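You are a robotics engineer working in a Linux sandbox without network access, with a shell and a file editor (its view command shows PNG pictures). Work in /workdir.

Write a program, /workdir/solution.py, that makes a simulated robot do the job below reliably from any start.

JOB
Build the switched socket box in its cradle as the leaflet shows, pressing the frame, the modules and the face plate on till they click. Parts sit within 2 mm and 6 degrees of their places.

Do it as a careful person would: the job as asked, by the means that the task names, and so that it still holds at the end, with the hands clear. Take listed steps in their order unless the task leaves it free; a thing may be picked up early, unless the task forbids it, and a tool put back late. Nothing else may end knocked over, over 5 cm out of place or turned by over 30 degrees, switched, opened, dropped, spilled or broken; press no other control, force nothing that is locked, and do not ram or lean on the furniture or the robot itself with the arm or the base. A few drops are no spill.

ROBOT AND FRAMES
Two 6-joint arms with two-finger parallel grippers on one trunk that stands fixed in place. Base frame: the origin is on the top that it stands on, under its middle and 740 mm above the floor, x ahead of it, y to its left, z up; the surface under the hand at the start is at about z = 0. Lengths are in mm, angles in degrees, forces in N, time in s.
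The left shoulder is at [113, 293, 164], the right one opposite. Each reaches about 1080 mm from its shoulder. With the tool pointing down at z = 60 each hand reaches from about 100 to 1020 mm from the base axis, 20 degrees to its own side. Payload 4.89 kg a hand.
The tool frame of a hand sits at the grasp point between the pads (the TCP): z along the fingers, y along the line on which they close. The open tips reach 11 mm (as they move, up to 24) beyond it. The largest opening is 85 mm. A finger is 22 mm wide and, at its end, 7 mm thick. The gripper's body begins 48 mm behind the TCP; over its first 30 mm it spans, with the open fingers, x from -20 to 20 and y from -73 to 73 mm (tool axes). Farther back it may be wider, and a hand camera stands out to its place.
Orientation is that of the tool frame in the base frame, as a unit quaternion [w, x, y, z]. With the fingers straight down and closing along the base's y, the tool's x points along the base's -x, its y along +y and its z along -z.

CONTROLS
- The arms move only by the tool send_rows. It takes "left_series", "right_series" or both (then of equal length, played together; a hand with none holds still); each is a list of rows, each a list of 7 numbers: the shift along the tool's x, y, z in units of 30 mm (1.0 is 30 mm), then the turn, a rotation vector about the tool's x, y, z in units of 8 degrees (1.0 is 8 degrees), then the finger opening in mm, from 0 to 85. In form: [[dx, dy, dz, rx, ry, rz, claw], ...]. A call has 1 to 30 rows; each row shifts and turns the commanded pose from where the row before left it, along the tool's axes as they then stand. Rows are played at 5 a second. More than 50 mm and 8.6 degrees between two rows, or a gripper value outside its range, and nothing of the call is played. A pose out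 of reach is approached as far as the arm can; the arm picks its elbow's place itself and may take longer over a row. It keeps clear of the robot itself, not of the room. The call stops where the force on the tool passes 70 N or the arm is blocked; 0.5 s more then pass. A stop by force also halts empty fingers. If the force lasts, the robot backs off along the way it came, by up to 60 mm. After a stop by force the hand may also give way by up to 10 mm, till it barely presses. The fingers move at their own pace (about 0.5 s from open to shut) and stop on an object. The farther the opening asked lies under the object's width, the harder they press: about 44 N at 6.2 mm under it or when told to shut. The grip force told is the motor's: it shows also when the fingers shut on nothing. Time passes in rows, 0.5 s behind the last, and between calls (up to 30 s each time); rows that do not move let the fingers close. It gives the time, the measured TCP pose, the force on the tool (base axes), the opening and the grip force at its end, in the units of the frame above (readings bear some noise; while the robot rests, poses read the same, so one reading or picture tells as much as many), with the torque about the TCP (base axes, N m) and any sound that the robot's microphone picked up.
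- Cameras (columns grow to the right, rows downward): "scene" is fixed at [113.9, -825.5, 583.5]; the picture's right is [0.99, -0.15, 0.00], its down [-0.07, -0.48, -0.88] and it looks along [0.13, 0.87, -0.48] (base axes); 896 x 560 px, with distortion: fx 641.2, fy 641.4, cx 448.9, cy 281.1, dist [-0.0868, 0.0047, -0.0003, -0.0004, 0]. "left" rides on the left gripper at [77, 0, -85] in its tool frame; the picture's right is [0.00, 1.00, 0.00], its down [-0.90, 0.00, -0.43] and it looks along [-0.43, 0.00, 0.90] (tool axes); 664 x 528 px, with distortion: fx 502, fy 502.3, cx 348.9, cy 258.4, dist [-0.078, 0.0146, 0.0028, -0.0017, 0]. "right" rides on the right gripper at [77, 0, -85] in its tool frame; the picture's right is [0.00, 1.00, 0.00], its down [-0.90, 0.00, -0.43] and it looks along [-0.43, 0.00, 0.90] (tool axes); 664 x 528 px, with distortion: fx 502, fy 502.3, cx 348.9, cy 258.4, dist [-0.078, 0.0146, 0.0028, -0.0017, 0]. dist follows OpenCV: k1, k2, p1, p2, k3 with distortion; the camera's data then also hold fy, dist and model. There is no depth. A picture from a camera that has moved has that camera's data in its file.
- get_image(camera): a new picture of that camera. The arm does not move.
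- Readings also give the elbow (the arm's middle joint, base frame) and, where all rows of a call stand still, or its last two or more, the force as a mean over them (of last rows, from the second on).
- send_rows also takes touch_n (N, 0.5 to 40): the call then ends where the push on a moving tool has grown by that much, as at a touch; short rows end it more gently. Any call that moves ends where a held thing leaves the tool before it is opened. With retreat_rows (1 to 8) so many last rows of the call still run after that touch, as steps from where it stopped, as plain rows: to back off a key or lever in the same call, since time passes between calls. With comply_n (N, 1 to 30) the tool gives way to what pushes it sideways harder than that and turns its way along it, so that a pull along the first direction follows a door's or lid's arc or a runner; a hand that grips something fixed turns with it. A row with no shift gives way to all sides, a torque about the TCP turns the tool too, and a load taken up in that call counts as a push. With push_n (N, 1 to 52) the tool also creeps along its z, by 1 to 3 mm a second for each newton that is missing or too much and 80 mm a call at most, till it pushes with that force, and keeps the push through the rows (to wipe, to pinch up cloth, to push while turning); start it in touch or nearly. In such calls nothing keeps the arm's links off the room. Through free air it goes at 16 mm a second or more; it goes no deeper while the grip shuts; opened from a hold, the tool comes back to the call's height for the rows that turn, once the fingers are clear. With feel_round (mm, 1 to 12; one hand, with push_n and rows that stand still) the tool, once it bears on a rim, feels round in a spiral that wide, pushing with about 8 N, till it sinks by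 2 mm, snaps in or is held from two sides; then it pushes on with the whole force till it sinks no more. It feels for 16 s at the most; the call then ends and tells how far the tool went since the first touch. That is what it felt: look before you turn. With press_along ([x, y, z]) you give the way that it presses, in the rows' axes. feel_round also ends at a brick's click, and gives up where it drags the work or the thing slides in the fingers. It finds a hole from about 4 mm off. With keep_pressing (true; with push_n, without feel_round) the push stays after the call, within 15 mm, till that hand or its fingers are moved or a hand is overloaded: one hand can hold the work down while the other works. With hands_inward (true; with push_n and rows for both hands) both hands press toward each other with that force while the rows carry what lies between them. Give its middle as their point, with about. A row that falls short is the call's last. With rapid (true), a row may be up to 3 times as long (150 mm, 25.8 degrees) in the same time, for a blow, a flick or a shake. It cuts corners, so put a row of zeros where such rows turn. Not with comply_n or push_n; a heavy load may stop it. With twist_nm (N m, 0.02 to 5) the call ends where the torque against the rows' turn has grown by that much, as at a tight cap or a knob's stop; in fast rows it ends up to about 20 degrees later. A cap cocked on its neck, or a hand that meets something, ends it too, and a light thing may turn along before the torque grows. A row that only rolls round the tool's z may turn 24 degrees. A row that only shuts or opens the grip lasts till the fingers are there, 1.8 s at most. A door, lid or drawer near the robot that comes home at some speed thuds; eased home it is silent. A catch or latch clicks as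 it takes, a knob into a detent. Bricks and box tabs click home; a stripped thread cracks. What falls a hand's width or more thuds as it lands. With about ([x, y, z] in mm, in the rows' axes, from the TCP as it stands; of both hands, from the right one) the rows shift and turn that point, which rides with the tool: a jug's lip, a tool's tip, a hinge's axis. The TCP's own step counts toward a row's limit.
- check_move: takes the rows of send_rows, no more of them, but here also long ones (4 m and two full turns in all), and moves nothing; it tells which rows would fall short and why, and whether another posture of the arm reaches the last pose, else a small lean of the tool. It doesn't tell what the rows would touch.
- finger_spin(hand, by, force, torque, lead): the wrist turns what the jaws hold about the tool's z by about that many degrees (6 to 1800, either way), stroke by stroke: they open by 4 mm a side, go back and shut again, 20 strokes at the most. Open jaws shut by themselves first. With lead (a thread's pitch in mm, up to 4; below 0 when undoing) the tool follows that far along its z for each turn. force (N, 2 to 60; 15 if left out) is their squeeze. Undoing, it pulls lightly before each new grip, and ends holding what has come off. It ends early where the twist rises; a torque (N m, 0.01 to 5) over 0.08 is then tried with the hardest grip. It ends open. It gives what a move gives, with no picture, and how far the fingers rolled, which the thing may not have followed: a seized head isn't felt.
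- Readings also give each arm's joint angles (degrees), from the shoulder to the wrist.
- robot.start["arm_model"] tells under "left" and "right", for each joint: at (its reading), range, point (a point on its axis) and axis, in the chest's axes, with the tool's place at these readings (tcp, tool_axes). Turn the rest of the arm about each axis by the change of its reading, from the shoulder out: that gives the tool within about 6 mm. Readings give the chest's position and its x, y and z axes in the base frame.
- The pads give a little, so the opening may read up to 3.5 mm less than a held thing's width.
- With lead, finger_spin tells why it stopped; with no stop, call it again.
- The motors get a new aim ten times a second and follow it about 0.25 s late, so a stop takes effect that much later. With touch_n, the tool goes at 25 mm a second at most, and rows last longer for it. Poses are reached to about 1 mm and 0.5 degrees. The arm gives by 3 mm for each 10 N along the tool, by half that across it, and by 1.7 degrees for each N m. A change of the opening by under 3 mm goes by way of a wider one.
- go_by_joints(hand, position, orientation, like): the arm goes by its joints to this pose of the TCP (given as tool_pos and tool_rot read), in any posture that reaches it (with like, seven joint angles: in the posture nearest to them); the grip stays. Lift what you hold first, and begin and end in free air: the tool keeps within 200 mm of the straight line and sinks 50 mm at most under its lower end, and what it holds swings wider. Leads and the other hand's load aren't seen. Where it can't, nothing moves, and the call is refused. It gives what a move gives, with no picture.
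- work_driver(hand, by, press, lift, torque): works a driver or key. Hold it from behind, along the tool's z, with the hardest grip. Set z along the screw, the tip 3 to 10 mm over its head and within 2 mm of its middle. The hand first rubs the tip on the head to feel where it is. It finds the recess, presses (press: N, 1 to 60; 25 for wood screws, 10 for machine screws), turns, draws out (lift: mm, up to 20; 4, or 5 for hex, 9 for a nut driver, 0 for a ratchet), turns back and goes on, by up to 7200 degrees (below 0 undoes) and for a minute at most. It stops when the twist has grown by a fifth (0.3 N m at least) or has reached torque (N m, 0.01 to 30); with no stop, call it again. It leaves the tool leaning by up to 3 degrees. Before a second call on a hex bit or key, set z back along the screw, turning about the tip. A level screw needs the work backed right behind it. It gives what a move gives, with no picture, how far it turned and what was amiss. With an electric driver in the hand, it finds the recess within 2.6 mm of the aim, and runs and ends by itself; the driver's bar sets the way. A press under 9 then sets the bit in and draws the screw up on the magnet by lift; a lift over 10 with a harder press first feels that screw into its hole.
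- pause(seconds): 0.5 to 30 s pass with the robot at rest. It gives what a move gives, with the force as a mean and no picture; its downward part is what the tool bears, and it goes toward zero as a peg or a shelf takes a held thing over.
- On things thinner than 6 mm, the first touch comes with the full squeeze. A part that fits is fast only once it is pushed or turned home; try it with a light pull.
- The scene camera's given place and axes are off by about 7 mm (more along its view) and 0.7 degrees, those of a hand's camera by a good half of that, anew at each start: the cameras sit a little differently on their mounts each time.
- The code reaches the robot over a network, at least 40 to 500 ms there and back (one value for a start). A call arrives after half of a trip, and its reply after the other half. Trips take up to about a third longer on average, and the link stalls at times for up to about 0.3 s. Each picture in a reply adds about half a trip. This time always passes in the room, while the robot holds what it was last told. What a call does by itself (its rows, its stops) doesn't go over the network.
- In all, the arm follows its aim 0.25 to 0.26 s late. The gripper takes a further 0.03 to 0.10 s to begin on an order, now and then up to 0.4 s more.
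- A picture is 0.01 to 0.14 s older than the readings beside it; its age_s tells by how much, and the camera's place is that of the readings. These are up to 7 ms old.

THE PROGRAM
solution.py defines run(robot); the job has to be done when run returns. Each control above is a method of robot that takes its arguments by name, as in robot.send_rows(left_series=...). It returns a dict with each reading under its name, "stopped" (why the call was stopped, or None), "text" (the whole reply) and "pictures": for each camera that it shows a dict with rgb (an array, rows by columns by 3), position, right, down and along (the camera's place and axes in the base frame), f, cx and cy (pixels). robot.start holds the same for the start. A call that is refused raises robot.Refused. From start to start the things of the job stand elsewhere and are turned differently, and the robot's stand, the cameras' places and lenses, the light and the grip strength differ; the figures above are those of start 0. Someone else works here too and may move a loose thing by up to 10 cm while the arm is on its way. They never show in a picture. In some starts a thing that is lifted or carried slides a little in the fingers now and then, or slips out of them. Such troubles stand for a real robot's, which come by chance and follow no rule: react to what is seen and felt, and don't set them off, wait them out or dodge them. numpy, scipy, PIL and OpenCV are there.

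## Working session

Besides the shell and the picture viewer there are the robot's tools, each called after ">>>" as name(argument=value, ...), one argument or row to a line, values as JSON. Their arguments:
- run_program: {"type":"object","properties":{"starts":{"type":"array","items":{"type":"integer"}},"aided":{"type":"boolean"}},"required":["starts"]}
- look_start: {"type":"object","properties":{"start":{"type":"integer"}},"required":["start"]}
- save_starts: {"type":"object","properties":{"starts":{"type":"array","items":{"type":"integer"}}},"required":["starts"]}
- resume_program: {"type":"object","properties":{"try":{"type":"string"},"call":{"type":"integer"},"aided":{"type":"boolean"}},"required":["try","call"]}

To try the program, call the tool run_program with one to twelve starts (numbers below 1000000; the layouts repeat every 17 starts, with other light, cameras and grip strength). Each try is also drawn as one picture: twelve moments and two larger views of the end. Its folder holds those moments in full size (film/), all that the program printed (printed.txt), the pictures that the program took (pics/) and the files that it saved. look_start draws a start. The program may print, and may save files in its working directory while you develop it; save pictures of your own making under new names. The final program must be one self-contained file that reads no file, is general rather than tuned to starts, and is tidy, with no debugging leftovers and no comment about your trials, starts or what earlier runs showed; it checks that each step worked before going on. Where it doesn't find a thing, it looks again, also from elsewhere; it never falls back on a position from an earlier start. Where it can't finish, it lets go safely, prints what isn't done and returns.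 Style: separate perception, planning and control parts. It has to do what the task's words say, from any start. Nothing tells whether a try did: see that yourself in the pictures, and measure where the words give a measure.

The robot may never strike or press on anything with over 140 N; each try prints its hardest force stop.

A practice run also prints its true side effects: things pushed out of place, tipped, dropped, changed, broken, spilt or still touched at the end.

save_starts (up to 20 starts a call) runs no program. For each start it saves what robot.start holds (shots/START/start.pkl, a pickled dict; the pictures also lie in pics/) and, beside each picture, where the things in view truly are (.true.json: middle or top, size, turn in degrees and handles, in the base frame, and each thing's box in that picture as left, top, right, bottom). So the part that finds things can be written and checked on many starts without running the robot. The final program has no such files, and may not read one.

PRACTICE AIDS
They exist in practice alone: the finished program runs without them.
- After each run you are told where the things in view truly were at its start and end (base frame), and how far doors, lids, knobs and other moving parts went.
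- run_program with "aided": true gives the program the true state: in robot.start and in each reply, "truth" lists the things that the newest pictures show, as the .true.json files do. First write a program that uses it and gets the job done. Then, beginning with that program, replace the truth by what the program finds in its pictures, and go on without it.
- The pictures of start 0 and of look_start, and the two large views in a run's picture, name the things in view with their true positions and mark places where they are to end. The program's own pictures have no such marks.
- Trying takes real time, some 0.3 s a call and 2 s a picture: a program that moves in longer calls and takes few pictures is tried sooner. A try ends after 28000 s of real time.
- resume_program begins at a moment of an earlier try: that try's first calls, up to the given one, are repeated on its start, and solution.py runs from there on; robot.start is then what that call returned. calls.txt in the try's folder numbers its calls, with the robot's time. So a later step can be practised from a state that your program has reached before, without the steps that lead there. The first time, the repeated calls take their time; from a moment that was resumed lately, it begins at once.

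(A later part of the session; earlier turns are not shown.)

```bash
cd /workdir/dev; cat src/22_colour.py src/15_parts.py | cut -c1-220 | head -c 29500
```

```text
# ======================================================================================
# Perception: colours, and finding things by them
# ======================================================================================

# Per material, its looks in light, shade and glare: log brightness, log red/green, log blue/green, and their spreads.
TINTS = np.array([
    (MAT, 4.57, -0.21, -0.14, 0.16, 0.035, 0.025), (MAT, 4.10, -0.21, -0.16, 0.40, 0.045, 0.035),
    (MAT, 4.75, -0.13, -0.15, 0.14, 0.040, 0.025), (WOOD, 4.72, 0.17, -0.28, 0.18, 0.030, 0.035),
    (WOOD, 4.25, 0.19, -0.31, 0.40, 0.035, 0.045), (WOOD, 4.55, 0.00, -0.22, 0.25, 0.100, 0.035),
    (BROWN, 4.15, 0.28, -0.37, 0.45, 0.050, 0.060), (BROWN, 4.85, 0.24, -0.26, 0.20, 0.050, 0.050),
    (WHITE, 5.32, 0.03, -0.04, 0.17, 0.025, 0.025), (WHITE, 4.85, 0.04, -0.06, 0.30, 0.045, 0.040),
    (GREY, 4.80, 0.00, 0.00, 0.13, 0.022, 0.022), (GREY, 4.35, 0.02, -0.02, 0.30, 0.040, 0.040),
    (DARK, 3.85, 0.04, -0.03, 0.22, 0.040, 0.035), (DARK, 3.30, 0.04, -0.07, 0.42, 0.075, 0.065),
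    (DARK, 4.35, 0.04, -0.04, 0.35, 0.050, 0.050),
    (RED, 4.25, 1.03, -0.17, 0.30, 0.120, 0.060), (RED, 4.90, 0.60, -0.14, 0.30, 0.170, 0.060),
    (GREEN, 4.40, -0.58, -0.40, 0.22, 0.120, 0.045), (GREEN, 3.70, -0.63, -0.43, 0.35, 0.140, 0.060),
    (BRASS, 4.80, 0.21, -0.62, 0.30, 0.090, 0.130), (BRASS, 4.30, 0.25, -0.90, 0.30, 0.130, 0.150)], np.float32)
SHADE_BRIGHTNESS = (3.85, 4.15, 4.5, 4.7)     # white in the deep shade inside the shell


def tint_likelihood(tints, row):
    distance = np.square((tints - row[1:4]) / row[4:]) @ np.ones(3, np.float32)
    return np.square(1.0 / np.square(1.0 + distance / 6.0)) / row[4:].prod()


def colour_cast(tints, start, spreads):
    """By how much the tints of the mat and the board are off, sought from a start within narrowing spreads."""
    found = np.array(start, np.float32)
    for spread in spreads:
        offsets = tints[::8, ::8].reshape(-1, 1, 3) - TINTS[(0, 3), 1:4] - found
        weights = np.exp(-0.5 * np.square(offsets / (0.4, spread, spread)).sum(axis=2))
        found += (offsets * weights[..., None]).sum(axis=(0, 1)) / (weights.sum() + 20.0)
    return found


def material_fits(view):
    """For each material and pixel, how well the colour fits, from 0 to 1. The white balance keeps near the camera's usual one."""
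    logs = np.log(view.rgb + 6.0)
    tints = np.dstack([logs.mean(axis=2), logs[..., 0] - logs[..., 1], logs[..., 2] - logs[..., 1]])
    view.colour_casts.append(colour_cast(tints, np.zeros(3), (0.09, 0.07, 0.05, 0.04, 0.04)))
    tints -= colour_cast(tints, np.median(view.colour_casts, axis=0), (0.04, 0.04, 0.04))
    likelihoods = np.zeros((SHADE + 1, *tints.shape[:2]), np.float32)
    likelihoods[UNKNOWN] = 2.0
    for row in TINTS:
        likelihoods[int(row[0])] += tint_likelihood(tints, row)
    fits = np.sqrt(likelihoods / likelihoods.max(axis=0))
    fits[SHADE] = fits[[GREY, DARK]].max(axis=0) * np.interp(tints[..., 0], SHADE_BRIGHTNESS, (0.0, 1.0, 1.0, 0.0))
    return fits


def outline(view, points):
    """The pixel polygon of a convex solid, or None if it lies behind the camera."""
    local = apply(inverse(view.pose), points)
    if np.ptp(local, axis=0).max() > 70.0:
        shares = np.linspace(0.0, 1.0, 9)[:, None, None, None]
        local = (shares * local[:, None] + (1.0 - shares) * local).reshape(-1, 3)
    local = local[local[:, 2] > 10.0]
    return cv2.convexHull(view.pixels(local).round().astype(np.int32)) if len(local) > 2 else None


def paint(layers, view, shape, placed):
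    """Marks for each material the pixels at which a shape may show it. What is white lies in shade under the frame."""
    margin = 1.5 * view.focal[0] / max(np.linalg.norm(apply(placed, shape.middle) - view.origin), 130.0)
    for points, material in shape.solids:
        if material == GREY:
            frame = np.vstack([points for points, material in shape.solids if material == GREY])
            top = outline(view, apply(placed, frame[frame[:, 2] > frame[:, 2].max() - 0.5]))
            if top is not None:
                cv2.fillConvexPoly(layers[WHITE], top, 0)
        polygon = outline(view, apply(placed, points)) if material > BROWN else None
        for layer in () if polygon is None else (WHITE, SHADE) if material == WHITE else (material,):
            cv2.fillConvexPoly(layers[layer], polygon, 1)
            cv2.polylines(layers[layer], [polygon], True, 1, 1 if material == UNKNOWN else int(2 * margin) + 1)


class Evidence:
    """What each pixel of a view says for each material (up to 1) or for what is known to be there (down to -1)."""

    def __init__(self, view, scene):
        self.view, self.scene = view, list(scene)
        if view.fits is None:
            view.fits = material_fits(view)
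        expected = np.zeros(view.fits.shape, np.uint8)
        expected[:BROWN + 1] = 1
        for shape, placed in self.scene + [view.fingers]:
            paint(expected, view, shape, placed)
        self.hidden = expected[UNKNOWN] > 0
        expected[UNKNOWN] = 1
        self.odds = (view.fits - (view.fits * expected).max(axis=0)) * ~self.hidden
        self.odds[:, (0, -1)] = self.odds[:, :, (0, -1)] = 0.0
        self.unexplained = self.odds[WHITE:UNKNOWN].max(axis=0) > 0.35
        self.striking = self.odds[DARK:UNKNOWN].max(axis=0) > 0.35
        self.on_white = expected[SHADE] > 0

    def index(self, materials, pixels):
        """Where the odds of materials at pixels lie in the flattened array."""
        width, height = self.view.size
        columns = np.minimum(np.maximum(pixels[..., 0] + 0.5, 0.0), width - 1.0).astype(np.int32)
        rows = np.minimum(np.maximum(pixels[..., 1] + 0.5, 0.0), height - 1.0).astype(np.int32)
        return (materials * height + rows) * width + columns

    def at(self, materials, pixels):
        return self.odds.take(self.index(materials, pixels))


def poses_around(pivot, vectors):
    """The pivot's pose after each of many shifts and turns along its own axes."""
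    moves = np.tile(np.eye(4), (len(vectors), 1, 1))
    moves[:, :3, :3], moves[:, :3, 3] = Rotation.from_rotvec(vectors[:, 3:], degrees=True).as_matrix(), vectors[:, :3]
    return pivot @ moves


def fit_colours(evidences, shape, placed, sigmas, frame=None, rounds=7):
    """The pose, within about these sigmas along the given frame's axes, at which a shape covers its colours best."""
    random = np.random.default_rng(0)
    pivot = pose(None if frame is None else frame[:3, :3], apply(placed, shape.middle))
    points, areas, materials = shape.sample(600)
    points, areas = apply(placed, points), areas @ placed[:3, :3].T
    shown = []
    for evidence in evidences:
        sights = points - evidence.view.origin
        ranges, facing = np.linalg.norm(sights, axis=1), -(unit(sights) * unit(areas)).sum(axis=1)
        distances = cast([(shape, placed), *evidence.scene], evidence.view.origin, unit(sights))[0]
        shown.append(np.where(facing > 0.0, distances > ranges - 4.0, facing > -0.3))
    points, areas = apply(inverse(pivot), points), areas @ pivot[:3, :3]
    mean, spread = np.zeros(6), np.array(sigmas, float)
    for _ in range(rounds):
        vectors = mean + spread * random.standard_normal((100, 6))
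        merits = np.zeros(len(vectors))
        for evidence, keep in zip(evidences, shown):
            to_camera = inverse(evidence.view.pose) @ poses_around(pivot, vectors)
            turned = to_camera[:, :3, :3].transpose(0, 2, 1)
            local = points[keep] @ turned + to_camera[:, None, :3, 3]
            weights = np.maximum(-((areas[keep] @ turned) * local).sum(axis=2), 0.0) / np.maximum(local[..., 2], 50.0) ** 3
            merits += (weights * evidence.at(materials[keep], evidence.view.pixels(local))).sum(axis=1)
        merits -= 0.004 * np.abs(merits).max() * np.square(vectors / np.maximum(sigmas, 1e-6)).sum(axis=1)
        best = vectors[np.argsort(-merits)[:12]]
        mean, spread = best.mean(axis=0), 0.35 * spread + 0.75 * best.std(axis=0)
    return pivot @ twist(mean) @ inverse(pivot) @ placed


def agreement(evidence, shape, placed):
    """How well a posed shape explains the colours (up to 1; small brass marks count extra), and the share of it in view."""
    view = evidence.view
    corners = view.project(apply(placed, shape.corners))
    scale = view.focal[0] / np.linalg.norm(apply(placed, shape.middle) - view.origin)
    low, high = corners.min(axis=0) - 4.0 * scale, corners.max(axis=0) + 4.0 * scale
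    stride = max(np.sqrt(np.prod(high - low) / 3000.0), 1.0)
    grid = np.dstack(np.meshgrid(np.arange(low[0], high[0], stride), np.arange(low[1], high[1], stride)))
    pixels = grid.reshape(-1, 2)
    rays = view.rays(pixels)
    distances, materials = cast([(shape, placed)], view.origin, rays)[:2]
    columns, rows = np.clip(pixels + 0.5, 0, view.size - 1).astype(int).T
    covered, open_to_view = np.isfinite(distances), view.inside(pixels, 0.0) & ~evidence.hidden[rows, columns]
    shown = covered & open_to_view & (cast(evidence.scene, view.origin, rays)[0] > distances - 3.0)
    kernel = np.ones((2 * int(3.0 * scale / stride + 0.5) + 1,) * 2, np.uint8)
    around = cv2.dilate(covered.reshape(grid.shape[:2]).astype(np.uint8), kernel).ravel().astype(bool) & ~covered
    spill = (around & open_to_view & np.where(evidence.on_white, evidence.striking, evidence.unexplained)[rows, columns]).sum()
    odds = evidence.odds[:, rows[shown], columns[shown]]
    due = odds[materials[shown], np.arange(shown.sum())]
    support = due - 0.5 * (odds[np.unique(shape.materials)].max(axis=0) - due)
    weights = np.where((BRASS in shape.materials) & ((materials[shown] == BRASS) | (odds[BRASS] > 0.35)), 3.0, 1.0)
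    return float((support @ weights - 0.5 * spill) / max(weights.sum(), 10)), float(shown.sum() / max(covered.sum(), 1))


def level_under(scene, points, ceiling=300.0):
    """The height of the table, or of what is known to stand on it and ends below a ceiling, under points."""
    heights = np.zeros(len(points))
    for shape, placed in scene:
        above = apply(inverse(placed), np.c_[points[:, :2], np.full(len(points), ceiling)])
        heights = np.maximum(heights, ceiling - shape.cast(above, np.tile(-placed[2, :3], (len(points), 1)))[0])
    return heights


def support_level(scene, points, height):
    """The level on which a part rests whose middle is at about this height over these points."""
    return np.percentile(level_under(scene, points, max(height + 2.0, LOW_FIXTURES)), 80, method="lower")


def set_down(scene, shape, placed, origin):
    """The pose moved along the line of sight from an origin till the shape rests on the scene."""
    middle = apply(placed, shape.middle)
    footprint = middle + 0.75 * (apply(placed, shape.sample(100)[0]) - middle)
    rise = support_level(scene, footprint, middle[2]) - apply(placed, shape.corners)[:, 2].min()
    return shift(*(rise * (origin - middle) / (origin - middle)[2])) @ placed


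def spot_before(view, scene, pixel):
    """The point on a pixel's line of sight that lies a little before the known scene."""
    ray = view.rays([pixel])
    behind = min(cast(scene, view.origin, ray)[0][0], np.linalg.norm(view.on_level([pixel], 0.0) - view.origin))
    return view.origin + (behind - 10.0) * ray[0]


@dataclass(eq=False)
class Sighting:
    """A part as the pictures show it."""
    kind: Kind
    pose: np.ndarray
    colours: float
    edges: float
    share: float
    distance: float
    inspected: bool = False
    failures: int = 0

    @property
    def merit(self):
        """How well the pictures bear it out, with a little in favour of a part that stands upright. A long part can hardly hide."""
        return self.colours * (self.share if self.kind.long else 1.0) + self.edges + self.kind.upright_bonus * self.pose[2, 2]

    @property
    def borne_out(self):
        """Whether the edges fit, and do so the better the less the colours tell."""
        return self.edges > 0.4 and self.colours + self.edges > 0.5

    @property
    def clarity(self):
        return self.merit * min(self.share / 0.9, 1.0) + 0.3 * (self.distance < 280.0) + 0.3 * self.inspected

    @property
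    def middle(self):
        return apply(self.pose, self.kind.shape.middle)

    @property
    def tilt(self):
        return angle_between(self.pose[:3, 2], UP)


def blobs(evidence):
    """Patches of unexplained pixels that are big enough for a part, the biggest first: pixels and area in square mm."""
    view, found = evidence.view, []
    size = max(int(round(1.2 * view.focal[0] / view.origin[2])), 3)
    for mask in (evidence.unexplained, evidence.striking & evidence.on_white):
        mask = cv2.morphologyEx(mask.astype(np.uint8), cv2.MORPH_CLOSE, np.ones((2, 2), np.uint8))
        mask = cv2.morphologyEx(mask, cv2.MORPH_OPEN, np.ones((size, size), np.uint8))
        _, labels, stats, centres = cv2.connectedComponentsWithStats(cv2.dilate(mask, np.ones((size + 1, size + 1), np.uint8)))
        ranges = np.linalg.norm(view.on_level(centres, 15.0) - view.origin, axis=1)
        for label in np.flatnonzero(stats[:, 4] * (ranges / view.focal[0]) ** 2 > 70.0):
            pixels = np.argwhere((labels == label) & (mask > 0))[:, ::-1]
            if label and len(pixels):
                found.append((pixels, len(pixels) * (ranges[label] / view.focal[0]) ** 2))
    return sorted(found, key=lambda blob: -blob[1])


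def levels_behind(evidence, pixels):
    """The heights on which a blob may lie: the one behind its middle, and the high ledges that it hides."""
    view, scene = evidence.view, evidence.scene
    spot = spot_before(view, scene, (pixels.min(axis=0) + pixels.max(axis=0)) / 2)
    levels = [support_level(scene, spot + box(4.0, 4.0, 0.0), spot[2])]
    rays = view.rays(pixels[::len(pixels) // 300 + 1])
    distances, materials, faces = cast(scene, view.origin, rays)[:3]
    ledges = (faces[:, 2] > 0.9) & (materials != UNKNOWN) & np.isfinite(distances)
    for height in np.sort(view.origin[2] + distances[ledges] * rays[ledges, 2])[:-4]:
        if height > max(levels[-1], LOW_FIXTURES) + 8.0:
            levels.append(height)
    return levels


def guesses(evidence, pixels, area, shape, rests, level):
    """For each way of lying on a level, the rough pose at which a shape covers most of a blob, with the area covered."""
    view = evidence.view
    low, high = pixels.min(axis=0), pixels.max(axis=0)
    centre = (low + high) / 2
    sight = view.origin - view.on_level([centre], level + 10.0)[0]
    stride = int(max(3.5 * view.focal[0] / np.linalg.norm(sight), np.sqrt(np.prod(high - low + 1.0) / 200.0)))
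    seeds = np.dstack(np.meshgrid(*[np.arange(-span, span + 1) for span in (high - low) // (2 * stride)])).reshape(-1, 2) * stride
    points, areas, materials = shape.sample(260)
    for rest in rests:
        height = level + apply(rest, shape.middle)[2]
        spot = view.on_level([centre], height)[0]
        yaws = np.arange(0.0, 180.0 if abs(rest[2, 2]) > 0.99 else 360.0, 7.5 if shape.half[0] > 30.0 else 15.0)
        poses = poses_around(shift(*spot[:2], level), np.c_[np.zeros((len(yaws), 5)), yaws]) @ rest
        weights = np.maximum(unit(sight) @ poses[:, :3, :3] @ areas.T, 0.0)
        if weights.sum(axis=1).min() > 3.5 * area:
            continue
        indices = evidence.index(materials, view.project(points @ poses[:, :3, :3].transpose(0, 2, 1) + poses[:, None, :3, 3]))
        merits = np.array([evidence.odds.take(index[weight > 0.0] + (seeds @ (1, view.size[0]))[:, None], mode="clip")
                           @ weight[weight > 0.0] for index, weight in zip(indices, weights)])
        best, seed = np.unravel_index(merits.argmax(), merits.shape)
        if merits.max() > 0.15 * weights[best].sum():
            yield merits.max(), shift(*(view.on_level([centre + seeds[seed]], height)[0] - spot)) @ poses[best]


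LYING_STILL = np.array([3.0, 3.0, 0.8, 0.4, 0.4, 10.0])
LYING_ASKEW = np.array([4.0, 4.0, 4.0, 12.0, 12.0, 10.0])
LYING_ANYHOW = np.array([7.0, 7.0, 9.0, 28.0, 28.0, 20.0])


def measure(evidences, kind, placed, sigmas, frame=None):
    """A part's pose in some views, first by its colours and then by its edges, with how well both agree."""
    views, scene = [evidence.view for evidence in evidences], evidences[0].scene
    rough = fit_colours(evidences, kind.shape, placed, sigmas, frame)
    reach = np.linalg.norm(apply(rough, kind.shape.middle) - views[-1].origin)
    reaches = (5.0, 3.0, 2.0, 1.5) if reach < 280.0 else (3.0, 1.5)
    fitted, edges = fit_edges(views, kind.shape, rough, scene, placed, sigmas, reaches, frame)
    colours, shares = np.array([agreement(evidence, kind.shape, fitted) for evidence in evidences]).T
    return Sighting(kind, fitted, float(colours @ shares / max(shares.sum(), 0.4)), edges, float(shares.max()), reach)


def identify(evidence, pixels, area, kinds):
    """The parts that a blob may be, the likeliest first. Each kind is given with the poses in which it may lean."""
    sightings = [measure([evidence], kind, placed, LYING_ASKEW) for kind, leanings in kinds.items()
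                 for _, placed in guesses(evidence, pixels, area, kind.shape, leanings, BOARD_THICKNESS)]
    for level in levels_behind(evidence, pixels):
        candidates = [(merit, kind, placed) for kind in kinds for merit, placed in guesses(evidence, pixels, area, kind.shape, kind.rests, level)]
        candidates.sort(key=lambda candidate: -candidate[0])
        for kind, placed in [(kind, placed) for merit, kind, placed in candidates[:5] if merit > 0.65 * candidates[0][0]]:
            if level > LOW_FIXTURES + 8.0:
                sightings.append(measure([evidence], kind, placed, LYING_ASKEW))
            else:
                sightings.append(measure([evidence], kind, set_down(evidence.scene, kind.shape, placed, evidence.view.origin), LYING_STILL))
    return sorted(sightings, key=lambda sighting: -sighting.merit)


def find_parts(view, scene, kinds, on_table):
    """All loose parts that a view shows in front of a known scene."""
    found, tried = [], []
    for _ in range(3):
        evidence = Evidence(view, scene + [(sighting.kind.shape, sighting.pose) for sighting in found])
        evidence.scene, known = list(scene), len(found)
        for pixels, area in blobs(evidence):
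            spot = view.on_level([pixels.mean(axis=0)], 15.0)[0]
            if area < 15000.0 and on_table(spot) and not any(np.linalg.norm(spot - other) < 5.0 for other in tried):
                tried.append(spot)
                found += [sighting for sighting in identify(evidence, pixels, area, kinds)[:1] if sighting.merit > 0.55]
        if len(found) == known:
            break
    return found


def scrutinise(evidences, rough, kinds):
    """The part that close views show at the place of a rough sighting, however it lies, or None."""
    starts = [rough] if rough.kind.long else []
    for evidence in evidences:
        centre = evidence.view.project(rough.middle)
        near = [(np.linalg.norm(pixels[::7] - centre, axis=1).min(), pixels, area) for pixels, area in blobs(evidence)]
        nearest = min([70.0] + [distance for distance, _, _ in near])
        found = [start for distance, pixels, area in near if distance < nearest + 10.0 for start in identify(evidence, pixels, area, kinds)]
        starts += sorted((start for start in found if np.linalg.norm(start.middle - rough.middle) < 60.0), key=lambda start: -start.merit)[:3]
    best = None
    for sigmas, handicap, good in ((LYING_STILL, 0.0, 0.0), (LYING_ASKEW, 0.09, np.inf), (LYING_ANYHOW, 0.12, 1.15)):
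        if best is None or best[0] < good:
            for start in starts:
                sighting = measure(evidences, start.kind, start.pose, sigmas)
                if best is None or sighting.merit - handicap > best[0]:
                    best = (sighting.merit - handicap, sighting)
    return best and right_way_round(evidences, best[1])


def right_way_round(evidences, sighting):
    """Tells head from foot by the edges, if the part's colours do not show it."""
    if sighting.kind not in (ENTRY, FRAME):
        return sighting
    views, shape = [evidence.view for evidence in evidences], sighting.kind.shape
    starts = sighting.pose, sighting.pose @ shift(*shape.middle) @ turn("y", 180.0) @ shift(*-shape.middle)
    fits = [fit_edges(views, shape, start, evidences[0].scene, start, LYING_STILL, (2.0, 1.5)) for start in starts]
    placed, edges = max(fits, key=lambda fit: fit[1] + 0.015 * sighting.kind.long * fit[0][2, 2])
    return replace(sighting, pose=placed, edges=edges)


def find_box(view, shape):
    """The pose of the shell, with what is in it, in a view, or None. It may be turned the wrong way round."""
    evidence, kind, sightings = Evidence(view, []), Kind("box", shape), []
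    for pixels, area in blobs(evidence):
        if 4000.0 < area < 25000.0:
            for _, placed in guesses(evidence, pixels, area, shape, [np.eye(4)], BOARD_THICKNESS):
                sightings += [measure([evidence], kind, placed @ turn("z", flip), np.array([4.0, 4.0, 5.0, 0.4, 0.4, 5.0]))
                              for flip in (0.0, 180.0)]
    best = max(sightings, key=lambda sighting: sighting.clarity, default=None)
    return best.pose if best is not None and best.clarity > 1.3 else None


def survey_box(views, shape, candidates, scene, mount):
    """The camera's pose in the tool frame and the box's pose, from views all round it and its rough poses; None if they disagree."""
    sigmas = np.array([7.0, 7.0, 5.0, 0.5, 0.5, 1.5])
    evidences = [Evidence(view, scene) for view in views]
    fits = max(([fit_edges([evidence.view], shape, fit_colours([evidence], shape, rough, sigmas), scene, rough, sigmas,
                           (10.0, 6.0, 4.0, 2.5, 1.5)) for evidence in evidences] for rough in candidates),
               key=lambda found: sum(edges for _, edges in found))
    clear = [(view, placed) for view, (placed, edges) in zip(views, fits) if edges > 0.4]
    if len(clear) < 3:
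        return None
    mount, placed, edges = calibrate([view for view, _ in clear], shape, [placed for _, placed in clear], scene, mount)
    return (mount, placed) if edges > 0.4 else None


def board_turn(views, shell):
    """The board's pose in the shell's frame: the same or turned half round, whichever covers more wood."""
    def wood(turned):
        points = apply(shell @ turned, [(x, y, 0.0) for x in range(-270, 280, 20) for y in range(-50, 150, 10)])
        seen = [(view, pixels[view.inside(pixels)].astype(int)) for view in views for pixels in [view.project(points)]]
        return sum(view.fits[WOOD, pixels[:, 1], pixels[:, 0]].sum() for view, pixels in seen)

    return max((np.eye(4), turn("z", 180.0)), key=wood)


def paper_on(ground, view):
    """For points of the table, whether a view shows paper (1) or mat (-1) there, and whether it shows them at all."""
    shown = (~Evidence(view, []).hidden).astype(np.float32)
    paper = (view.fits[[WHITE, GREY]].max(axis=0) - view.fits[MAT]) * shown
    pixels = view.project(ground).astype(np.float32)
    return [cv2.remap(layer, pixels[..., 0], pixels[..., 1], cv2.INTER_LINEAR) for layer in (paper, shown)]


def find_leaflet(*views):
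    """The pose of the leaflet's foot, a long straight border with the mat before it and paper behind, or None."""
    cell = 3.0
    ground = np.dstack(np.meshgrid(np.arange(250.0, 750.0, cell), np.arange(-550.0, 550.0, cell), 0.0))
    paper, shown = sum((paper_on(ground, view) for view in views), np.zeros((2, *ground.shape[:2])))
    paper /= np.maximum(shown, 1.0)
    offsets = np.dstack(np.meshgrid(np.arange(-40, 41) * cell, np.arange(-85, 86) * cell, 0.0))
    best = (0.45, None)
    for yaw in np.arange(-24.0, 25.0, 1.5):
        x, y, _ = np.moveaxis(apply(turn("z", -yaw), offsets), -1, 0)
        sheet = (x > 0.0) & (x < 12.0) & (np.abs(y) < 210.0)
        mat = (np.abs(x) < 12.0) & (np.abs(y) < 245.0) & ~sheet
        merits = cv2.filter2D(paper, -1, (sheet * 1.0 - mat) / (sheet.sum() + mat.sum()), borderType=cv2.BORDER_CONSTANT)
        if merits.max() > best[0]:
            best = (merits.max(), shift(*ground[np.unravel_index(merits.argmax(), merits.shape)]) @ turn("z", yaw))
    return best[1]


# ======================================================================================
# The kit. Each thing's frame lies in the middle of its underside, with z up.
# ======================================================================================

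def shell_shape():
    """The back shell; its notched wall is at -y."""
    front = (-30.0, -27.6)
    half = [box((57.6, 60.0), 30.0, (0.0, 30.0)),
            slab([(36.0, 0.0), (60.0, 0.0), (60.0, 30.0), (37.5, 30.0), (36.0, 28.5)], front),
            box((20.0, 36.0), front, (0.0, 12.0)),
            box((46.6, 57.6), 12.0, (0.0, 30.0)),
            np.vstack([disc(51.0, 0.0, 2.7, (30.0, 33.0)), disc(51.0, 0.0, 1.0, (36.5,))]),
            box((18.2, 18.9), (-7.0, 11.0), (0.0, 5.3))]
    whole = [box(60.0, 30.0, (0.0, 3.1)), box(60.0, (27.6, 30.0), (0.0, 30.0)),
             slab([(-20.0, 0.0), (20.0, 0.0), (20.0, 28.5), (18.5, 30.0), (-18.5, 30.0), (-20.0, 28.5)], front),
             box(18.9, (-7.0, -6.3), (0.0, 5.3)), box(18.9, (10.3, 11.0), (0.0, 5.3))]
    return Shape(mirrored([(points, WHITE) for points in half], 0) + [(points, WHITE) for points in whole], 2.5)


def board_shape():
    """The work board with the cradle, the empty nests and the frame's stand, in the shell's frame."""
    cradle = [(box((40.0, 70.5), (30.8, 40.5), (0.0, 8.5)), BROWN), (box((60.8, 70.5), (15.0, 40.5), (0.0, 8.5)), BROWN)]
    nests = [box((x - 14.5, x + 14.5), (-40.0, 6.0), (0.0, 5.0)) for x in (111.0, 158.0, 205.0, 252.0)]
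    nests += [box((x - 16.5, x + 16.5), (-33.5, -14.5), (0.0, 5.0)) for x in (-186.0, -243.0)]
    stand = box((-243.0, -137.0), (46.5, 93.5), (0.0, 10.0))
    return Shape([(box(280.0, (-60.0, 150.0), (-BOARD_THICKNESS, 0.0)), WOOD)] + mirrored(mirrored(cradle, 0), 1)
                 + [(points, BROWN) for points in nests + [stand]], 8.0)


def terminal_shape():
    screws = [(disc(x, y, 2.15, (13.0, 15.05)), BRASS) for x in (-3.05, 3.05) for y in (-10.0, 0.0, 10.0)]
    holes = [(slab(circle(y, 6.5, 2.0), (-6.95, 6.95))[:, (1, 0, 2)], BRASS) for y in (-10.0, 0.0, 10.0)]
    return Shape([(bevelled(6.85, 16.85, (0.2, 15.0), 1.2), GREEN)] + screws + holes, 1.5)


def entry_shape():
    """Two flanges and a web between them, all tapered at the foot."""
    flange = np.vstack([box(8.8, (3.25, 4.2), (0.0, 0.1)), box(10.95, (1.85, 4.2), (2.1, 17.8))])
    web = np.vstack([box(5.6, 0.15, (0.0, 0.1)), box(7.6, 1.85, (2.1, 17.8))])
    return Shape(mirrored([(flange, DARK)], 1) + [(web, DARK)], 1.2)


def frame_shape():
    def rail(inner, outer, length):
        return np.vstack([box((inner, outer), length, (0.0, 5.6)), box((inner + 1.2, outer), length, (5.6, 6.8))])

    ends = mirrored([(rail(42.5, 56.55, 26.5), GREY)], 0)
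    sides = mirrored([(rail(17.4, 26.5, 56.55)[:, (1, 0, 2)], GREY)], 1)
    bars = [(np.vstack([box((x - 1.5, x + 1.5), 20.0, (0.0, 5.6)), box((x - 0.4, x + 0.4), 20.0, (6.7, 6.8))]), GREY)
            for x in (-22.0, 0.0, 22.0)]
    return Shape(ends + sides + bars, 2.5)


def module_shape(face):
    return Shape([(bevelled(10.6, 19.95, (17.9, 27.1), 1.2), WHITE), (box(8.5, 17.2, (0.2, 17.9)), DARK)] + face, 1.5)


def plate_shape():
    def rim(inner, outer, length):
        return [np.vstack([box((inner, outer), length, (13.0, 14.1)), box((inner, outer - 0.9), length - 0.9, (14.1, 15.0))]),
                box((outer - 2.55, outer), length, (0.0, 14.1))]

    ends = [(points, WHITE) for points in rim(44.5, 59.95, 30.0)]
    sides = [(points[:, (1, 0, 2)], WHITE) for points in rim(20.65, 30.0, 59.95)]
    return Shape(mirrored(ends, 0) + mirrored(sides, 1), 2.5)


@dataclass(eq=False)
class Kind:
    """A kind of part. It looks the same after a half turn about z and is fitted with the fingers closing along its y."""
    name: str
    shape: Shape
    grip_zone: np.ndarray = None    # the box on whose sides the pads bear
    grip_depth: float = 0.0         # how far the finger tips go below the top of that box
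    lead_in: float = 0.0            # the height over its seat at which the part meets the box
    entered: float = 0.0            # below this height over its seat it has found its way in
    press_opening: float = 0.0      # the opening at which the finger tips can press on it
    snaps: bool = False
    upright_bonus: float = 0.03

    @property
    def long(self):
        """Whether it is a flat part that the fingers cannot span from end to end."""
        return self.shape.half[0] > 35.0

    @cached_property
    def end_rails(self):
        return [Shape([solid for solid in self.shape.solids if (sign * solid[0][:, 0]).min() > 35.0], 1.5) for sign in (1.0, -1.0)]

    def propped(self, axis, degrees):
        """The pose in which the part stands on an edge, turned about one of its axes, with its middle over the origin."""
        turned = turn(axis, degrees) @ shift(*-self.shape.middle)
        return shift(z=-apply(turned, self.shape.corners)[:, 2].min()) @ turned

    @cached_property
    def rests(self):
        """The poses in which the part lies still on a level surface, with its middle over the origin."""
        hull, poses = ConvexHull(self.shape.corners), []
        for plane in hull.equat
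```

```bash
cd /workdir/dev; tail -n 75 src/15_parts.py; cat src/35_grasp.py; cat L rv.py fake.py xdrop3.py
```

```text
    def long(self):
        """Whether it is a flat part that the fingers cannot span from end to end."""
        return self.shape.half[0] > 35.0

    @cached_property
    def end_rails(self):
        return [Shape([solid for solid in self.shape.solids if (sign * solid[0][:, 0]).min() > 35.0], 1.5) for sign in (1.0, -1.0)]

    def propped(self, axis, degrees):
        """The pose in which the part stands on an edge, turned about one of its axes, with its middle over the origin."""
        turned = turn(axis, degrees) @ shift(*-self.shape.middle)
        return shift(z=-apply(turned, self.shape.corners)[:, 2].min()) @ turned

    @cached_property
    def rests(self):
        """The poses in which the part lies still on a level surface, with its middle over the origin."""
        hull, poses = ConvexHull(self.shape.corners), []
        for plane in hull.equations:
            corners = self.shape.corners[np.abs(self.shape.corners @ plane[:3] + plane[3]) < 0.2]
            lying = swing(plane[:3], -UP) if plane[2] < 0.999 else turn("x", 180.0)
            lying = shift(*-apply(lying, self.shape.middle)[:2], -plane[3]) @ lying
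            steady = ConvexHull(apply(lying, corners)[:, :2]).equations[:, 2].max() < -0.28 * apply(lying, self.shape.middle)[2]
            if steady and not any(np.allclose(np.abs(other[2, :3]), np.abs(lying[2, :3]), atol=0.2)
                                  and abs(other[2, 2] - lying[2, 2]) < 0.5 for other in poses):
                poses.append(lying)
        return sorted(poses, key=lambda lying: -lying[2, 2])

    @cached_property
    def leanings(self):
        """The poses in which a long part leans on the box's side, face up or face down."""
        return [self.propped("x", tilt) for tilt in (50.0, 125.0) if self.long]

    @cached_property
    def ways_to_lie(self):
        """The rests, with those on a side both ways round."""
        return self.rests + [rest @ turn("z", 180.0) for rest in self.rests if abs(rest[2, 2]) < 0.99]


BOARD_THICKNESS = 9.0
LOW_FIXTURES = 21.0
BOARD = board_shape()
LEAFLET = Shape([(slab([(-2.0, 0.0), (193.0, 0.0), (160.0, 266.0), (150.0, 268.0), (-2.0, 3.0)], (-213.0, 213.0)), UNKNOWN)])
ROCKER = [(bevelled(7.9, 15.5, (26.0, 29.9), 1.2), RED)]
SLOTS = mirrored([(box(4.0, (5.3, 7.6), (26.0, 27.15)), DARK), (disc(0.0, 9.35, 2.8, (26.0, 27.15)), DARK)], 1)
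MODULE_CAP = box(10.6, 20.0, (18.0, 27.0))

SHELL = Kind("back shell", shell_shape())
TERMINAL = Kind("terminal block", terminal_shape(), box(7.0, 17.0, (0.0, 15.0)), 8.5, 2.2, 1.1, upright_bonus=0.1)
ENTRY = Kind("cord entry", entry_shape(), box(11.0, 4.4, (0.0, 18.0)), 9.0, 18.0, 4.0, upright_bonus=0.05)
FRAME = Kind("frame", frame_shape(), box(56.5, 26.5, (0.0, 7.0)), 5.0, 6.5, 2.2, 39.0, True, upright_bonus=0.1)
SWITCH = Kind("switch", module_shape(ROCKER), MODULE_CAP, 6.8, 18.0, 13.5, 14.0, True)
OUTLET = Kind("outlet", module_shape(SLOTS), MODULE_CAP, 6.8, 18.0, 13.5, 22.0, True)
PLATE = Kind("face plate", plate_shape(), box(60.0, 30.0, (0.0, 15.0)), 10.0, 8.0, 2.2, 44.0, True)
MODULES = (SWITCH, OUTLET)

# The leaflet's steps in their order: each part with its seat in the shell's frame.
LEAFLET_STEPS = [(TERMINAL, shift(0.0, 2.0, 3.3) @ turn("z", 90.0)),
                 (ENTRY, shift(-28.0, -28.8, 12.0)), (ENTRY, shift(28.0, -28.8, 12.0)),
                 (FRAME, shift(0.0, 0.0, 30.0)),
                 (SWITCH, shift(-11.0, 0.0, 19.0)), (SWITCH, shift(11.0, 0.0, 19.0)),
                 (OUTLET, shift(-33.0, 0.0, 19.0)), (OUTLET, shift(33.0, 0.0, 19.0)),
                 (PLATE, shift(0.0, 0.0, 30.0))]


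def on_board(placed):
    """The pose made level and set on the board's top."""
    return shift(*placed[:2, 3], BOARD_THICKNESS) @ turn("z", heading(placed[:3, 0]))


@lru_cache(maxsize=None)
def box_shape(steps):
    """The shell with the parts of these steps in it."""
    parts = [(apply(seat, points), material) for kind, seat in (LEAFLET_STEPS[step] for step in steps)
             for points, material in kind.shape.solids]
    return Shape(SHELL.shape.solids + parts, 3.0)


# ======================================================================================
# Planning: grasps and places
# ======================================================================================

APPROACH = 26.0
WAY_IN = 45.0
RELEASE_GAP = 8.0
ROOMY = [(14.0, 0.0), (7.0, 0.0)]       # how much wider than a part the fingers open, and how far off its middle they come in
TIGHT = [(7.0, 2.0), (7.0, -2.0), (4.5, 0.0), (4.5, 1.0), (4.5, -1.0)]
SLIDING_STEP = np.array([2.5, 2.5, 7.5])


@dataclass
class Grasp:
    """A way to take hold of a part."""
    pose: np.ndarray            # the tool's pose in the part's frame
    width: float                # the part's width between the pads
    gape: float = 0.0           # the opening on the way to it
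    aside: float = 0.0          # how far off the part's middle the open fingers stand
    flip: float = 0.0           # the turn about its own z with which the part is to go into its seat
    rest: np.ndarray = None     # or the way in which it is to be laid down


def load_spheres(hold):
    shape = hold.kind.shape
    points = apply(hold.pose, np.vstack([shape.sample(60)[0], box(*zip(shape.low, shape.high))]))
    return np.c_[points, np.full(len(points), 1.0)]


def can_work(space, tool, openings, room):
    """Whether the hand can come to a pose along its z, has this much room there at each of these openings, and can rise from it."""
    for back in (0.0, 12.0, APPROACH, WAY_IN):
        stage = tool @ shift(z=-back)
        if space.arm_room(stage, max(openings)) < (6.5 if back >= APPROACH else 3.0):
            return False
        if min(space.finger_room(stage, opening) for opening in openings) < room:
            return False
    return all(space.arm_room(shift(z=height) @ tool, min(openings)) > 0.0 for height in (30.0, 60.0))


def with_gape(space, placed, grasp, gapes=ROOMY):
    """The grasp with the first of some openings that has room round a part at a pose, or None."""
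    for extra, aside in gapes:
        if can_work(space, placed @ grasp.pose @ shift(y=aside), (grasp.width, grasp.width + extra), 0.7):
            return replace(grasp, gape=grasp.width + extra, aside=aside)
    return None


def joint_way(space, start, end):
    angles = [space.kinematics.joints(tool) for tool in (start, end)]
    return np.inf if angles[1] is None else 0.0 if angles[0] is None else float(np.abs(angles[1] - angles[0]).sum())


def fitting_grasps(space, part, step, seat, near):
    """Grasps by which a part can be picked up and put into a step's seat, the best first."""
    kind, space = part.kind, space.without(part)
    width, top = 2 * kind.grip_zone[:, 1].max(), kind.grip_zone[:, 2].max()
    outward = np.sign(LEAFLET_STEPS[step][1][0, 3])
    slides = [2.5 * outward] if kind in MODULES else [0.0, 0.3 * kind.shape.half[0], -0.3 * kind.shape.half[0]]
    for slide, tilt in itertools.product(slides, (0.0, 10.0, -10.0)):
        options = []
        for hand_flip, flip in itertools.product((0.0, 180.0), repeat=2):
            rise = top - kind.grip_depth + 11.0 * np.sin(np.radians(abs(tilt)))
            in_seat = shift(slide, 0.0, rise) @ turn("y", tilt) @ turn("z", hand_flip) @ TOOL_DOWN @ shift(z=-tip_depth(width))
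            grasp = Grasp(turn("z", flip) @ in_seat, width, flip=flip)
            pick, place = part.pose @ grasp.pose, seat @ in_seat
            cost = joint_way(space, near, pick) + joint_way(space, pick, place) + 200.0 * (outward * in_seat[0, 0] > 0.0)
            options.append((cost, place, grasp))
        for _, place, grasp in sorted(options, key=lambda option: option[0]):
            if can_work(space, place, (width, width + RELEASE_GAP), 0.0) and (grasp := with_gape(space, part.pose, grasp)):
                yield grasp


def pressing_poses(space, step, seat, near):
    """The tool's poses with the finger tips on a step's part in its seat."""
    kind = LEAFLET_STEPS[step][0]
    top = shift(z=kind.shape.high[2])
    tools = [seat @ top @ turn("z", flip) @ TOOL_DOWN @ shift(z=-tip_depth(kind.press_opening)) for flip in (0.0, 180.0)]
    tools = [tool for tool in tools if space.arm_room(tool, kind.press_opening) > 3.0]
    return sorted(tools, key=lambda tool: joint_way(space, near, tool))


def rolls(kind, placed):
    """The axes across which a part can be held, each with a way to lay it down as it lies or nearer to upright, the best first.

    A long part that lies face down is turned past the vertical and stood on its end, from where it tips over face up.
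    """
    tipped = [kind.propped("y", tilt) for tilt in (65.0, -65.0) if kind.long and placed[2, 2] < -0.9]
    options = []
    for axis, rest in itertools.product((1, 0, 2), kind.ways_to_lie + tipped):
        level = abs(placed[2, axis]) < 0.6 and abs(rest[2, axis]) < 0.15
        farthest = 125.0 if rest[2, 2] > placed[2, 2] + 0.5 else 80.0 if kind.long else 60.0
        if level and angle_between(rest[2, :3], placed[2, :3]) < farthest:
            options.append((axis, rest))
    return sorted(options, key=lambda option: -round(option[1][2, 2]))


def pinches(shape, axes):
    """Places for the finger tips in a frame whose y is the closing line, with the width held and the area touched at each."""
    points, areas, materials = shape.skin
    points, areas = apply(inverse(axes), points), areas @ axes[:3, 1]
    nearest = points[np.abs(points[:, 0]) < 15.0, 2].min()
    tips = np.array([(x, 0.0, nearest + depth) for x in range(-12, 13, 3) for depth in range(3, 23)])
    reaches, touched = [], []
    for sign in (1.0, -1.0):
        face = sign * areas > 0.1
        inside = np.minimum(11.0 - np.abs(points[face, 0] - tips[:, :1]), tips[:, 2:] - points[face, 2])
        heights = np.where(inside > -2.0, sign * points[face, 1], -100.0)
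        reaches.append(heights.max(axis=1))
        worth = np.where(materials[face] == RED, -1000.0, sign * areas[face])
        touched.append(((inside > 0.0) & (heights > reaches[-1][:, None] - 0.4)) @ worth)
    tips[:, 1] = (reaches[0] - reaches[1]) / 2
    return tips, reaches[0] + reaches[1], np.minimum(*touched)


def reach_through(shape, axes, tips):
    """For each place of the finger tips on an end rail, whether the inner finger gets there through the part's window."""
    points = apply(inverse(axes), shape.skin[0])
    points = points[np.abs(np.abs(points[:, 1]) - 18.0) < 8.0]
    return np.minimum(11.0 - np.abs(points[:, 0] - tips[:, :1]), tips[:, 2:] - points[:, 2]).max(axis=1) < -3.0


def grasps_across(kind, placed, axis, rest):
    """Grasps across one of a part's axes that keep the hand off the surface as it lies now and as it is to lie, firmest first."""
    direction, options = np.eye(3)[axis], []
    lying = [shift(z=-apply(placed, kind.shape.corners)[:, 2].min()) @ placed, rest]
    downs = [unit(-way[2, :3] * (1.0 - direction)) for way in lying]
    handles = kind.end_rails if kind.long and axis == 0 else [kind.shape]
    for tilt, handle in itertools.product(np.arange(-56.0, 57.0, 7.0), handles):
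        along = twist(np.r_[0.0, 0.0, 0.0, tilt * direction])[:3, :3] @ unit(downs[0] + downs[1])
        if max(angle_between(along, down) for down in downs) > 67.0:
            continue
        axes = pose(np.array([np.cross(direction, along), direction, along]).T, handle.middle)
        tips, widths, areas = pinches(handle, axes)
        corners = np.array([apply(way @ axes, tips + (x, 0.0, 0.0))[:, 2] for way in lying for x in (-11.0, 11.0)])
        usable = (areas > 10.0) & (corners.min(axis=0) > 1.3)
        if handle is not kind.shape:
            usable &= reach_through(kind.shape, axes, tips)
        for slide in np.unique(tips[:, 0]):
            for i, flip in itertools.product(np.flatnonzero(usable & (tips[:, 0] == slide))[::-4], (0.0, 180.0)):
                tool = axes @ shift(*tips[i]) @ turn("z", flip) @ shift(z=-tip_depth(widths[i]))
                if min(lowest(way @ tool, HAND_SPHERES) for way in lying) > 6.0:
                    merit = 50.0 * np.log(min(areas[i], 200.0)) - abs(tilt) - abs(slide)
                    options.append((merit, Grasp(tool, round(widths[i], 1), rest=rest)))
    return [grasp for _, grasp in sorted(options, key=lambda option: -option[0])]


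def free_spots(bench, kind, near):
    """Level places with room for a part and the fingers; first those close to the box, on the side of a point."""
    cell, scene = 5.0, bench.full_scene(edges=0.0)
    ground = np.dstack(np.meshgrid(np.arange(-10.0, 520.0, cell), np.arange(-480.0, 481.0, cell)))
    levels = level_under(scene, ground.reshape(-1, 2)).reshape(ground.shape[:2]).astype(np.float32)
    reach = cv2.getStructuringElement(cv2.MORPH_ELLIPSE, (2 * int((np.hypot(*kind.shape.half[:2]) + 25.0) / cell) + 1,) * 2)
    highest = cv2.dilate(levels, reach, borderValue=100.0)
    free = (highest - cv2.erode(levels, reach) < 1.0) & (highest < BOARD_THICKNESS + 2.0) & (np.linalg.norm(ground, axis=2) > 160.0)
    spots = np.dstack([ground, levels])[::6, ::6][free[::6, ::6]]
    return spots[np.argsort(np.linalg.norm(spots - (near + 2.0 * bench.shell[:3, 3]) / 3.0, axis=1))]


def resting_places(space, spots, hold, rest, tool):
    """Poses at free spots in which a part held like this can be laid down and be taken up again, the nearest first."""
    next_grasps = [grasp for roll in rolls(hold.kind, rest)[:1] for grasp in grasps_across(hold.kind, rest, *roll)[:16]]
    for spot in spots[:25]:
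        places = [shift(*spot) @ turn("z", yaw) @ rest for yaw in range(0, 360, 20)]
        for place in sorted(places, key=lambda place: joint_way(space, tool, place @ inverse(hold.pose))):
            if can_work(space, shift(z=2.0) @ place @ inverse(hold.pose), (hold.width, hold.width + 2 * RELEASE_GAP), 0.5):
                if any(with_gape(space, place, grasp) for grasp in next_grasps):
                    yield place


def rolling_grasps(space, bench, part):
    """Grasps by which a part can be moved to a free spot and, if it does not stand, be rolled nearer to upright."""
    space, spots = space.without(part), free_spots(bench, part.kind, part.middle)
    for gapes, (axis, rest) in itertools.product((ROOMY, TIGHT), rolls(part.kind, part.pose)):
        free = (with_gape(space, part.pose, grasp, gapes) for grasp in grasps_across(part.kind, part.pose, axis, rest))
        for grasp in itertools.islice(filter(None, free), 12):
            hold = Hold(part.kind, inverse(grasp.pose), grasp.width)
            if next(resting_places(space, spots, hold, rest, part.pose @ grasp.pose), None) is not None:
                yield grasp


def finger_rests(space, part):
    """Tool poses with the shut finger tips on top of a part: for each turn of the hand the one nearest to its middle."""
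    points = apply(part.pose, part.kind.shape.sample(500)[0])
    top = points[points[:, 2] > points[:, 2].max() - 1.5]
    offsets, yaws = sorted(itertools.product(range(-12, 13, 2), repeat=2), key=np.linalg.norm), list(range(0, 360, 30))
    for offset in offsets:
        for yaw in list(yaws):
            tips = shift(*top.mean(axis=0)[:2] + offset, top[:, 2].max()) @ turn("z", yaw) @ TOOL_DOWN
            tool = tips @ shift(z=-tip_depth(0.0))
            if np.all(np.abs(apply(inverse(tips), top)[:, :2]) < (10.0, 6.0), axis=1).mean() > 0.15 and can_work(space, tool, (0.0,), 1.0):
                yaws.remove(yaw)
                yield tool


def foot_spheres(part):
    """Small spheres along the rim of a part's underside."""
    points, areas, _ = part.kind.shape.skin
    points, normals = apply(part.pose, points), unit(areas) @ part.pose[:3, :3].T
    rim = (points[:, 2] < points[:, 2].min() + 3.0) & (np.abs(normals[:, 2]) < 0.7)
    return np.c_[(points - 1.2 * normals)[rim, :2], np.tile((points[:, 2].min() + 2.0, 1.2), (rim.sum(), 1))]


def sliding_moves(space, part, tool):
    """The moves, each from the start, by which the finger tips best slide a part to where there is room to take hold of it."""
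    grasps = [grasp for roll in rolls(part.kind, part.pose) for grasp in grasps_across(part.kind, part.pose, *roll)]
    grasps = [grasp for grasp in grasps if angle_between((part.pose @ grasp.pose)[:3, 2], -UP) < 8.0]
    grasps, foot, pivot = grasps[::2 * (len(grasps) // 20) + 1], foot_spheres(part), part.middle
    steps = [(step, np.linalg.norm(step * SLIDING_STEP * (1.0, 1.0, 0.25))) for step in itertools.product((-1, 0, 1), repeat=3)]
    queue, ways, best = [(0.0, (0, 0, 0), None)], {None: []}, (200.0, [])
    while grasps and queue and queue[0][0] < best[0] and len(ways) < 8000:
        cost, node, before = heapq.heappop(queue)
        if node in ways:
            continue
        x, y, yaw = node * SLIDING_STEP
        move = shift(*pivot) @ shift(x, y) @ turn("z", yaw) @ shift(*-pivot)
        ways[node] = ways[before] + [move]
        if space.finger_room(move @ tool, 0.0) < 1.0 or space.kinematics.joints(move @ tool) is None:
            continue
        rubbing = max(-space.room(carried(move, foot)), 0.0)
        room = max(space.finger_room(move @ part.pose @ grasp.pose, grasp.width + 4.5) for grasp in grasps)
        total = cost + 8.0 * max(4.0 - room, 0.0) + 20.0 * rubbing
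        if room > 1.0 and before is not None and total < best[0]:
            best = (total, ways[node])
        for step, length in steps:
            heapq.heappush(queue, (cost + length * (1.0 + 5.0 * rubbing), tuple(a + b for a, b in zip(node, step)), node))
    return best[1]


def sliding_paths(space, part):
    """Paths of the tool that slide a part out of close quarters."""
    space = space.without(part)
    for tool in itertools.islice(finger_rests(space, part), 4):
        path = [move @ tool for move in sliding_moves(space, part, tool)]
        if path and all(space.arm_room(stage, 0.0) > 3.0 for stage in path):
            yield path
#!/bin/bash
# L run from to  (call numbers)
awk -v a=${2:-0} -v b=${3:-99999} '$1>=a && $1<=b' /workdir/runs/*$1/log.txt | sed 's/the force on the tool changed by as much as was asked; the *c*//; s/stopped in row/row/; s/ hand):/)/; s/  */ /g; s/terminal block/term/g; s/cord entry/entry/g; s/z\[-*0. -*0. -*1.\] //g; s/TRUE err/T/' | cut -c1-${W:-175}
from lib import *
import lib
def loadrun(run):
    d=glob.glob('/workdir/runs/%s*'%run)[0]
    f=open(d+'/views.pkl','rb'); L=[]
    while 1:
        try: L.append(pickle.load(f))
        except EOFError: break
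    ps=sorted([p for p in glob.glob(d+'/pics/*.png') if not os.path.basename(p).startswith('000')], key=lambda p:int(os.path.basename(p).split('_')[0]))
    if len(ps)!=len(L): print('mismatch',len(ps),len(L))
    for x,p in zip(L,ps): x['file']=p; x['all']=L
    return {x['n']:x for x in L}
_C={}
def casts(x):
    key=(os.path.dirname(x['file']),x['side'])
    if key not in _C:
        _C[key]=[]
        for y in [y for y in x['all'] if y['side']==x['side']][:9]:
            v=view(y,False); material_fits(v); _C[key]+=v.colour_casts
    return _C[key]
def view(x,warm=True):
    pic=dict(rgb=cv2.imread(x['file'])[...,::-1],f=x['focal'][0],fy=x['focal'][1],cx=x['centre'][0],cy=x['centre'][1],dist=x['dist'])
    return View(pic,x['tool'],x['mount'],x['opening'],casts(x) if warm else [])
KIND={k.name:k for k in (TERMINAL,ENTRY,FRAME,SWITCH,OUTLET,PLATE)}
def bench_of(x):
    b=Bench([np.array([60.,420,164]),np.array([60.,-420,164])]); b.shell,b.leaflet,b.done=x['shell'],x['leaflet'],set(x['done']); b.board_turn=None if x['board'] is None else np.eye(4); b.located=True
    b.loose=[Sighting(KIND[l[0]],*l[1:]) for l in x['loose']]
    return b
if __name__=='__main__':
    R=loadrun(sys.argv[1]); ims=[]
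    for n in sys.argv[2:]:
        im=cv2.imread(R[int(n)]['file'])[...,::-1].copy(); cv2.putText(im,n,(5,20),0,.7,(255,255,0),2); ims.append(im)
    sheet(ims,W=664*min(len(ims),3 if len(ims)>4 else 2))
from rv import *
import json
class Fake:
    """kinematics only"""
    class Refused(Exception): pass
    def __init__(s,start):
        s.start=pickle.load(open('/workdir/shots/%d/start.pkl'%start,'rb')); s.calls=0; s.rows=0
        s.state={k:v for k,v in s.start.items() if k!='pictures'}
        s.kin={k:Kinematics(s.start['arm_model'][k],np.array(s.start['chest position'])) for k in ('left','right')}
        s.tool={}
        for k in s.kin:
            w,x,y,z=s.start[k+'_tool_rot']; s.tool[k]=pose(Rotation.from_quat((x,y,z,w)).as_matrix(),s.start[k+'_tool_pos'])
    def send_rows(s,**kw):
        s.calls+=1
        for k in s.kin:
            for r in kw.get(k+'_series',[]):
                s.rows+=1
                s.tool[k]=s.tool[k]@twist(np.r_[np.array(r[:3])*30,np.array(r[3:6])*8]); s.state[k+'_opening']=r[6]
            x,y,z,w=Rotation.from_matrix(s.tool[k][:3,:3]).as_quat(); s.state[k+'_tool_rot']=[w,x,y,z]; s.state[k+'_tool_pos']=s.tool[k][:3,3]
            j=s.kin[k].joints(s.tool[k])
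            if j is not None: s.state[k+'_joint angles']=np.insert(j,2,0)
        return dict(s.state,stopped=None,text='')
    def check_move(s,**kw): return dict(text='ok')
    def get_image(s,camera): return dict(pictures=s.start['pictures'])
def truth(start):
    T={}
    for f in glob.glob('/workdir/shots/%d/pics/*.true.json'%start):
        d=json.load(open(f))
        for t in (d if isinstance(d,list) else d.get('things',d.get('truth'))):
            L=T.setdefault(t['name'],[])
            if not any(np.linalg.norm(np.subtract(u['centre'],t['centre']))<3 for u in L): L.append(t)
    return T
def setup(start):
    r=Fake(start); j=Job(r); T=truth(start); b=j.bench; j.hands.draw_in()
    c=T['socket back shell'][0]['centre'] if 'socket back shell' in T else np.round((np.array(T['grey mounting frame'][0]['centre'])-(25,190,0)-(230,-125,0))/50)*50+(185,-125,0); b.shell=shift(c[0],c[1],9)@turn('z',-90); b.board_turn=np.eye(4); b.located=True
    t=T.get('socket leaflet',[dict(centre=np.array(c)+(330,0,0),yaw=-90)])[0]; b.leaflet=shift(*t['centre'][:2],0)@turn('z',t['yaw']+90)@shift(-97)
    b.loose=[Sighting(NAME[n],truepose(t),.9,.9,1,200,True) for n in NAME for t in T.get(n,[])]
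    return r,j,T
def restore(run,n):
    R=loadrun(run); x=R[n]; start=int(run.split('start')[1])%17
    r=Fake(start); j=Job(r); h=j.hands
    if h.arm.side!=x['side']: h.arm,h.other=h.other,h.arm
    for a,t in ((h.arm,x['tool']),(h.other,h.other.kinematics.forward(PARKED)[0])):
        r.tool[a.side]=t; a.read(r.send_rows()); a.aim=a.tool; a.mount=x['mount']; a.calibrated=True
    b=bench_of(x); j.bench.__dict__.update({k:getattr(b,k) for k in ('shell','board_turn','leaflet','done','loose','located')})
    return r,j,R


# ---- practice experiment: lets the small parts go over the box to exercise the recovery
_ins, _dropped = Hands.insert, set()
def _insert(self, step):
    rng = np.random.default_rng(int(abs(self.bench.shell[0, 3]) * 1000) + step)
    if step in (0, 2, 4, 6) and step not in _dropped:
        _dropped.add(step)
        for _ in range(10):
            spot = apply(self.bench.shell, (rng.uniform(-52, 52), rng.uniform(-32, 26), rng.uniform(48, 70)))
            goal = turned_in_place(self.over_seat(step, 0.0), turn('z', rng.uniform(-30, 30)))
            goal = shift(*(spot - (goal @ self.hold.pose)[:3, 3])) @ goal
            if self.travel(goal): break
        _log('DROP', step, apply(inverse(self.bench.shell), spot))
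        self.arm.set_claw(self.hold.width + 10); self.arm.set_claw(self.hold.width - SQUEEZE)
        self.check_hold()
    return _ins(self, step)
Hands.insert = _insert
```

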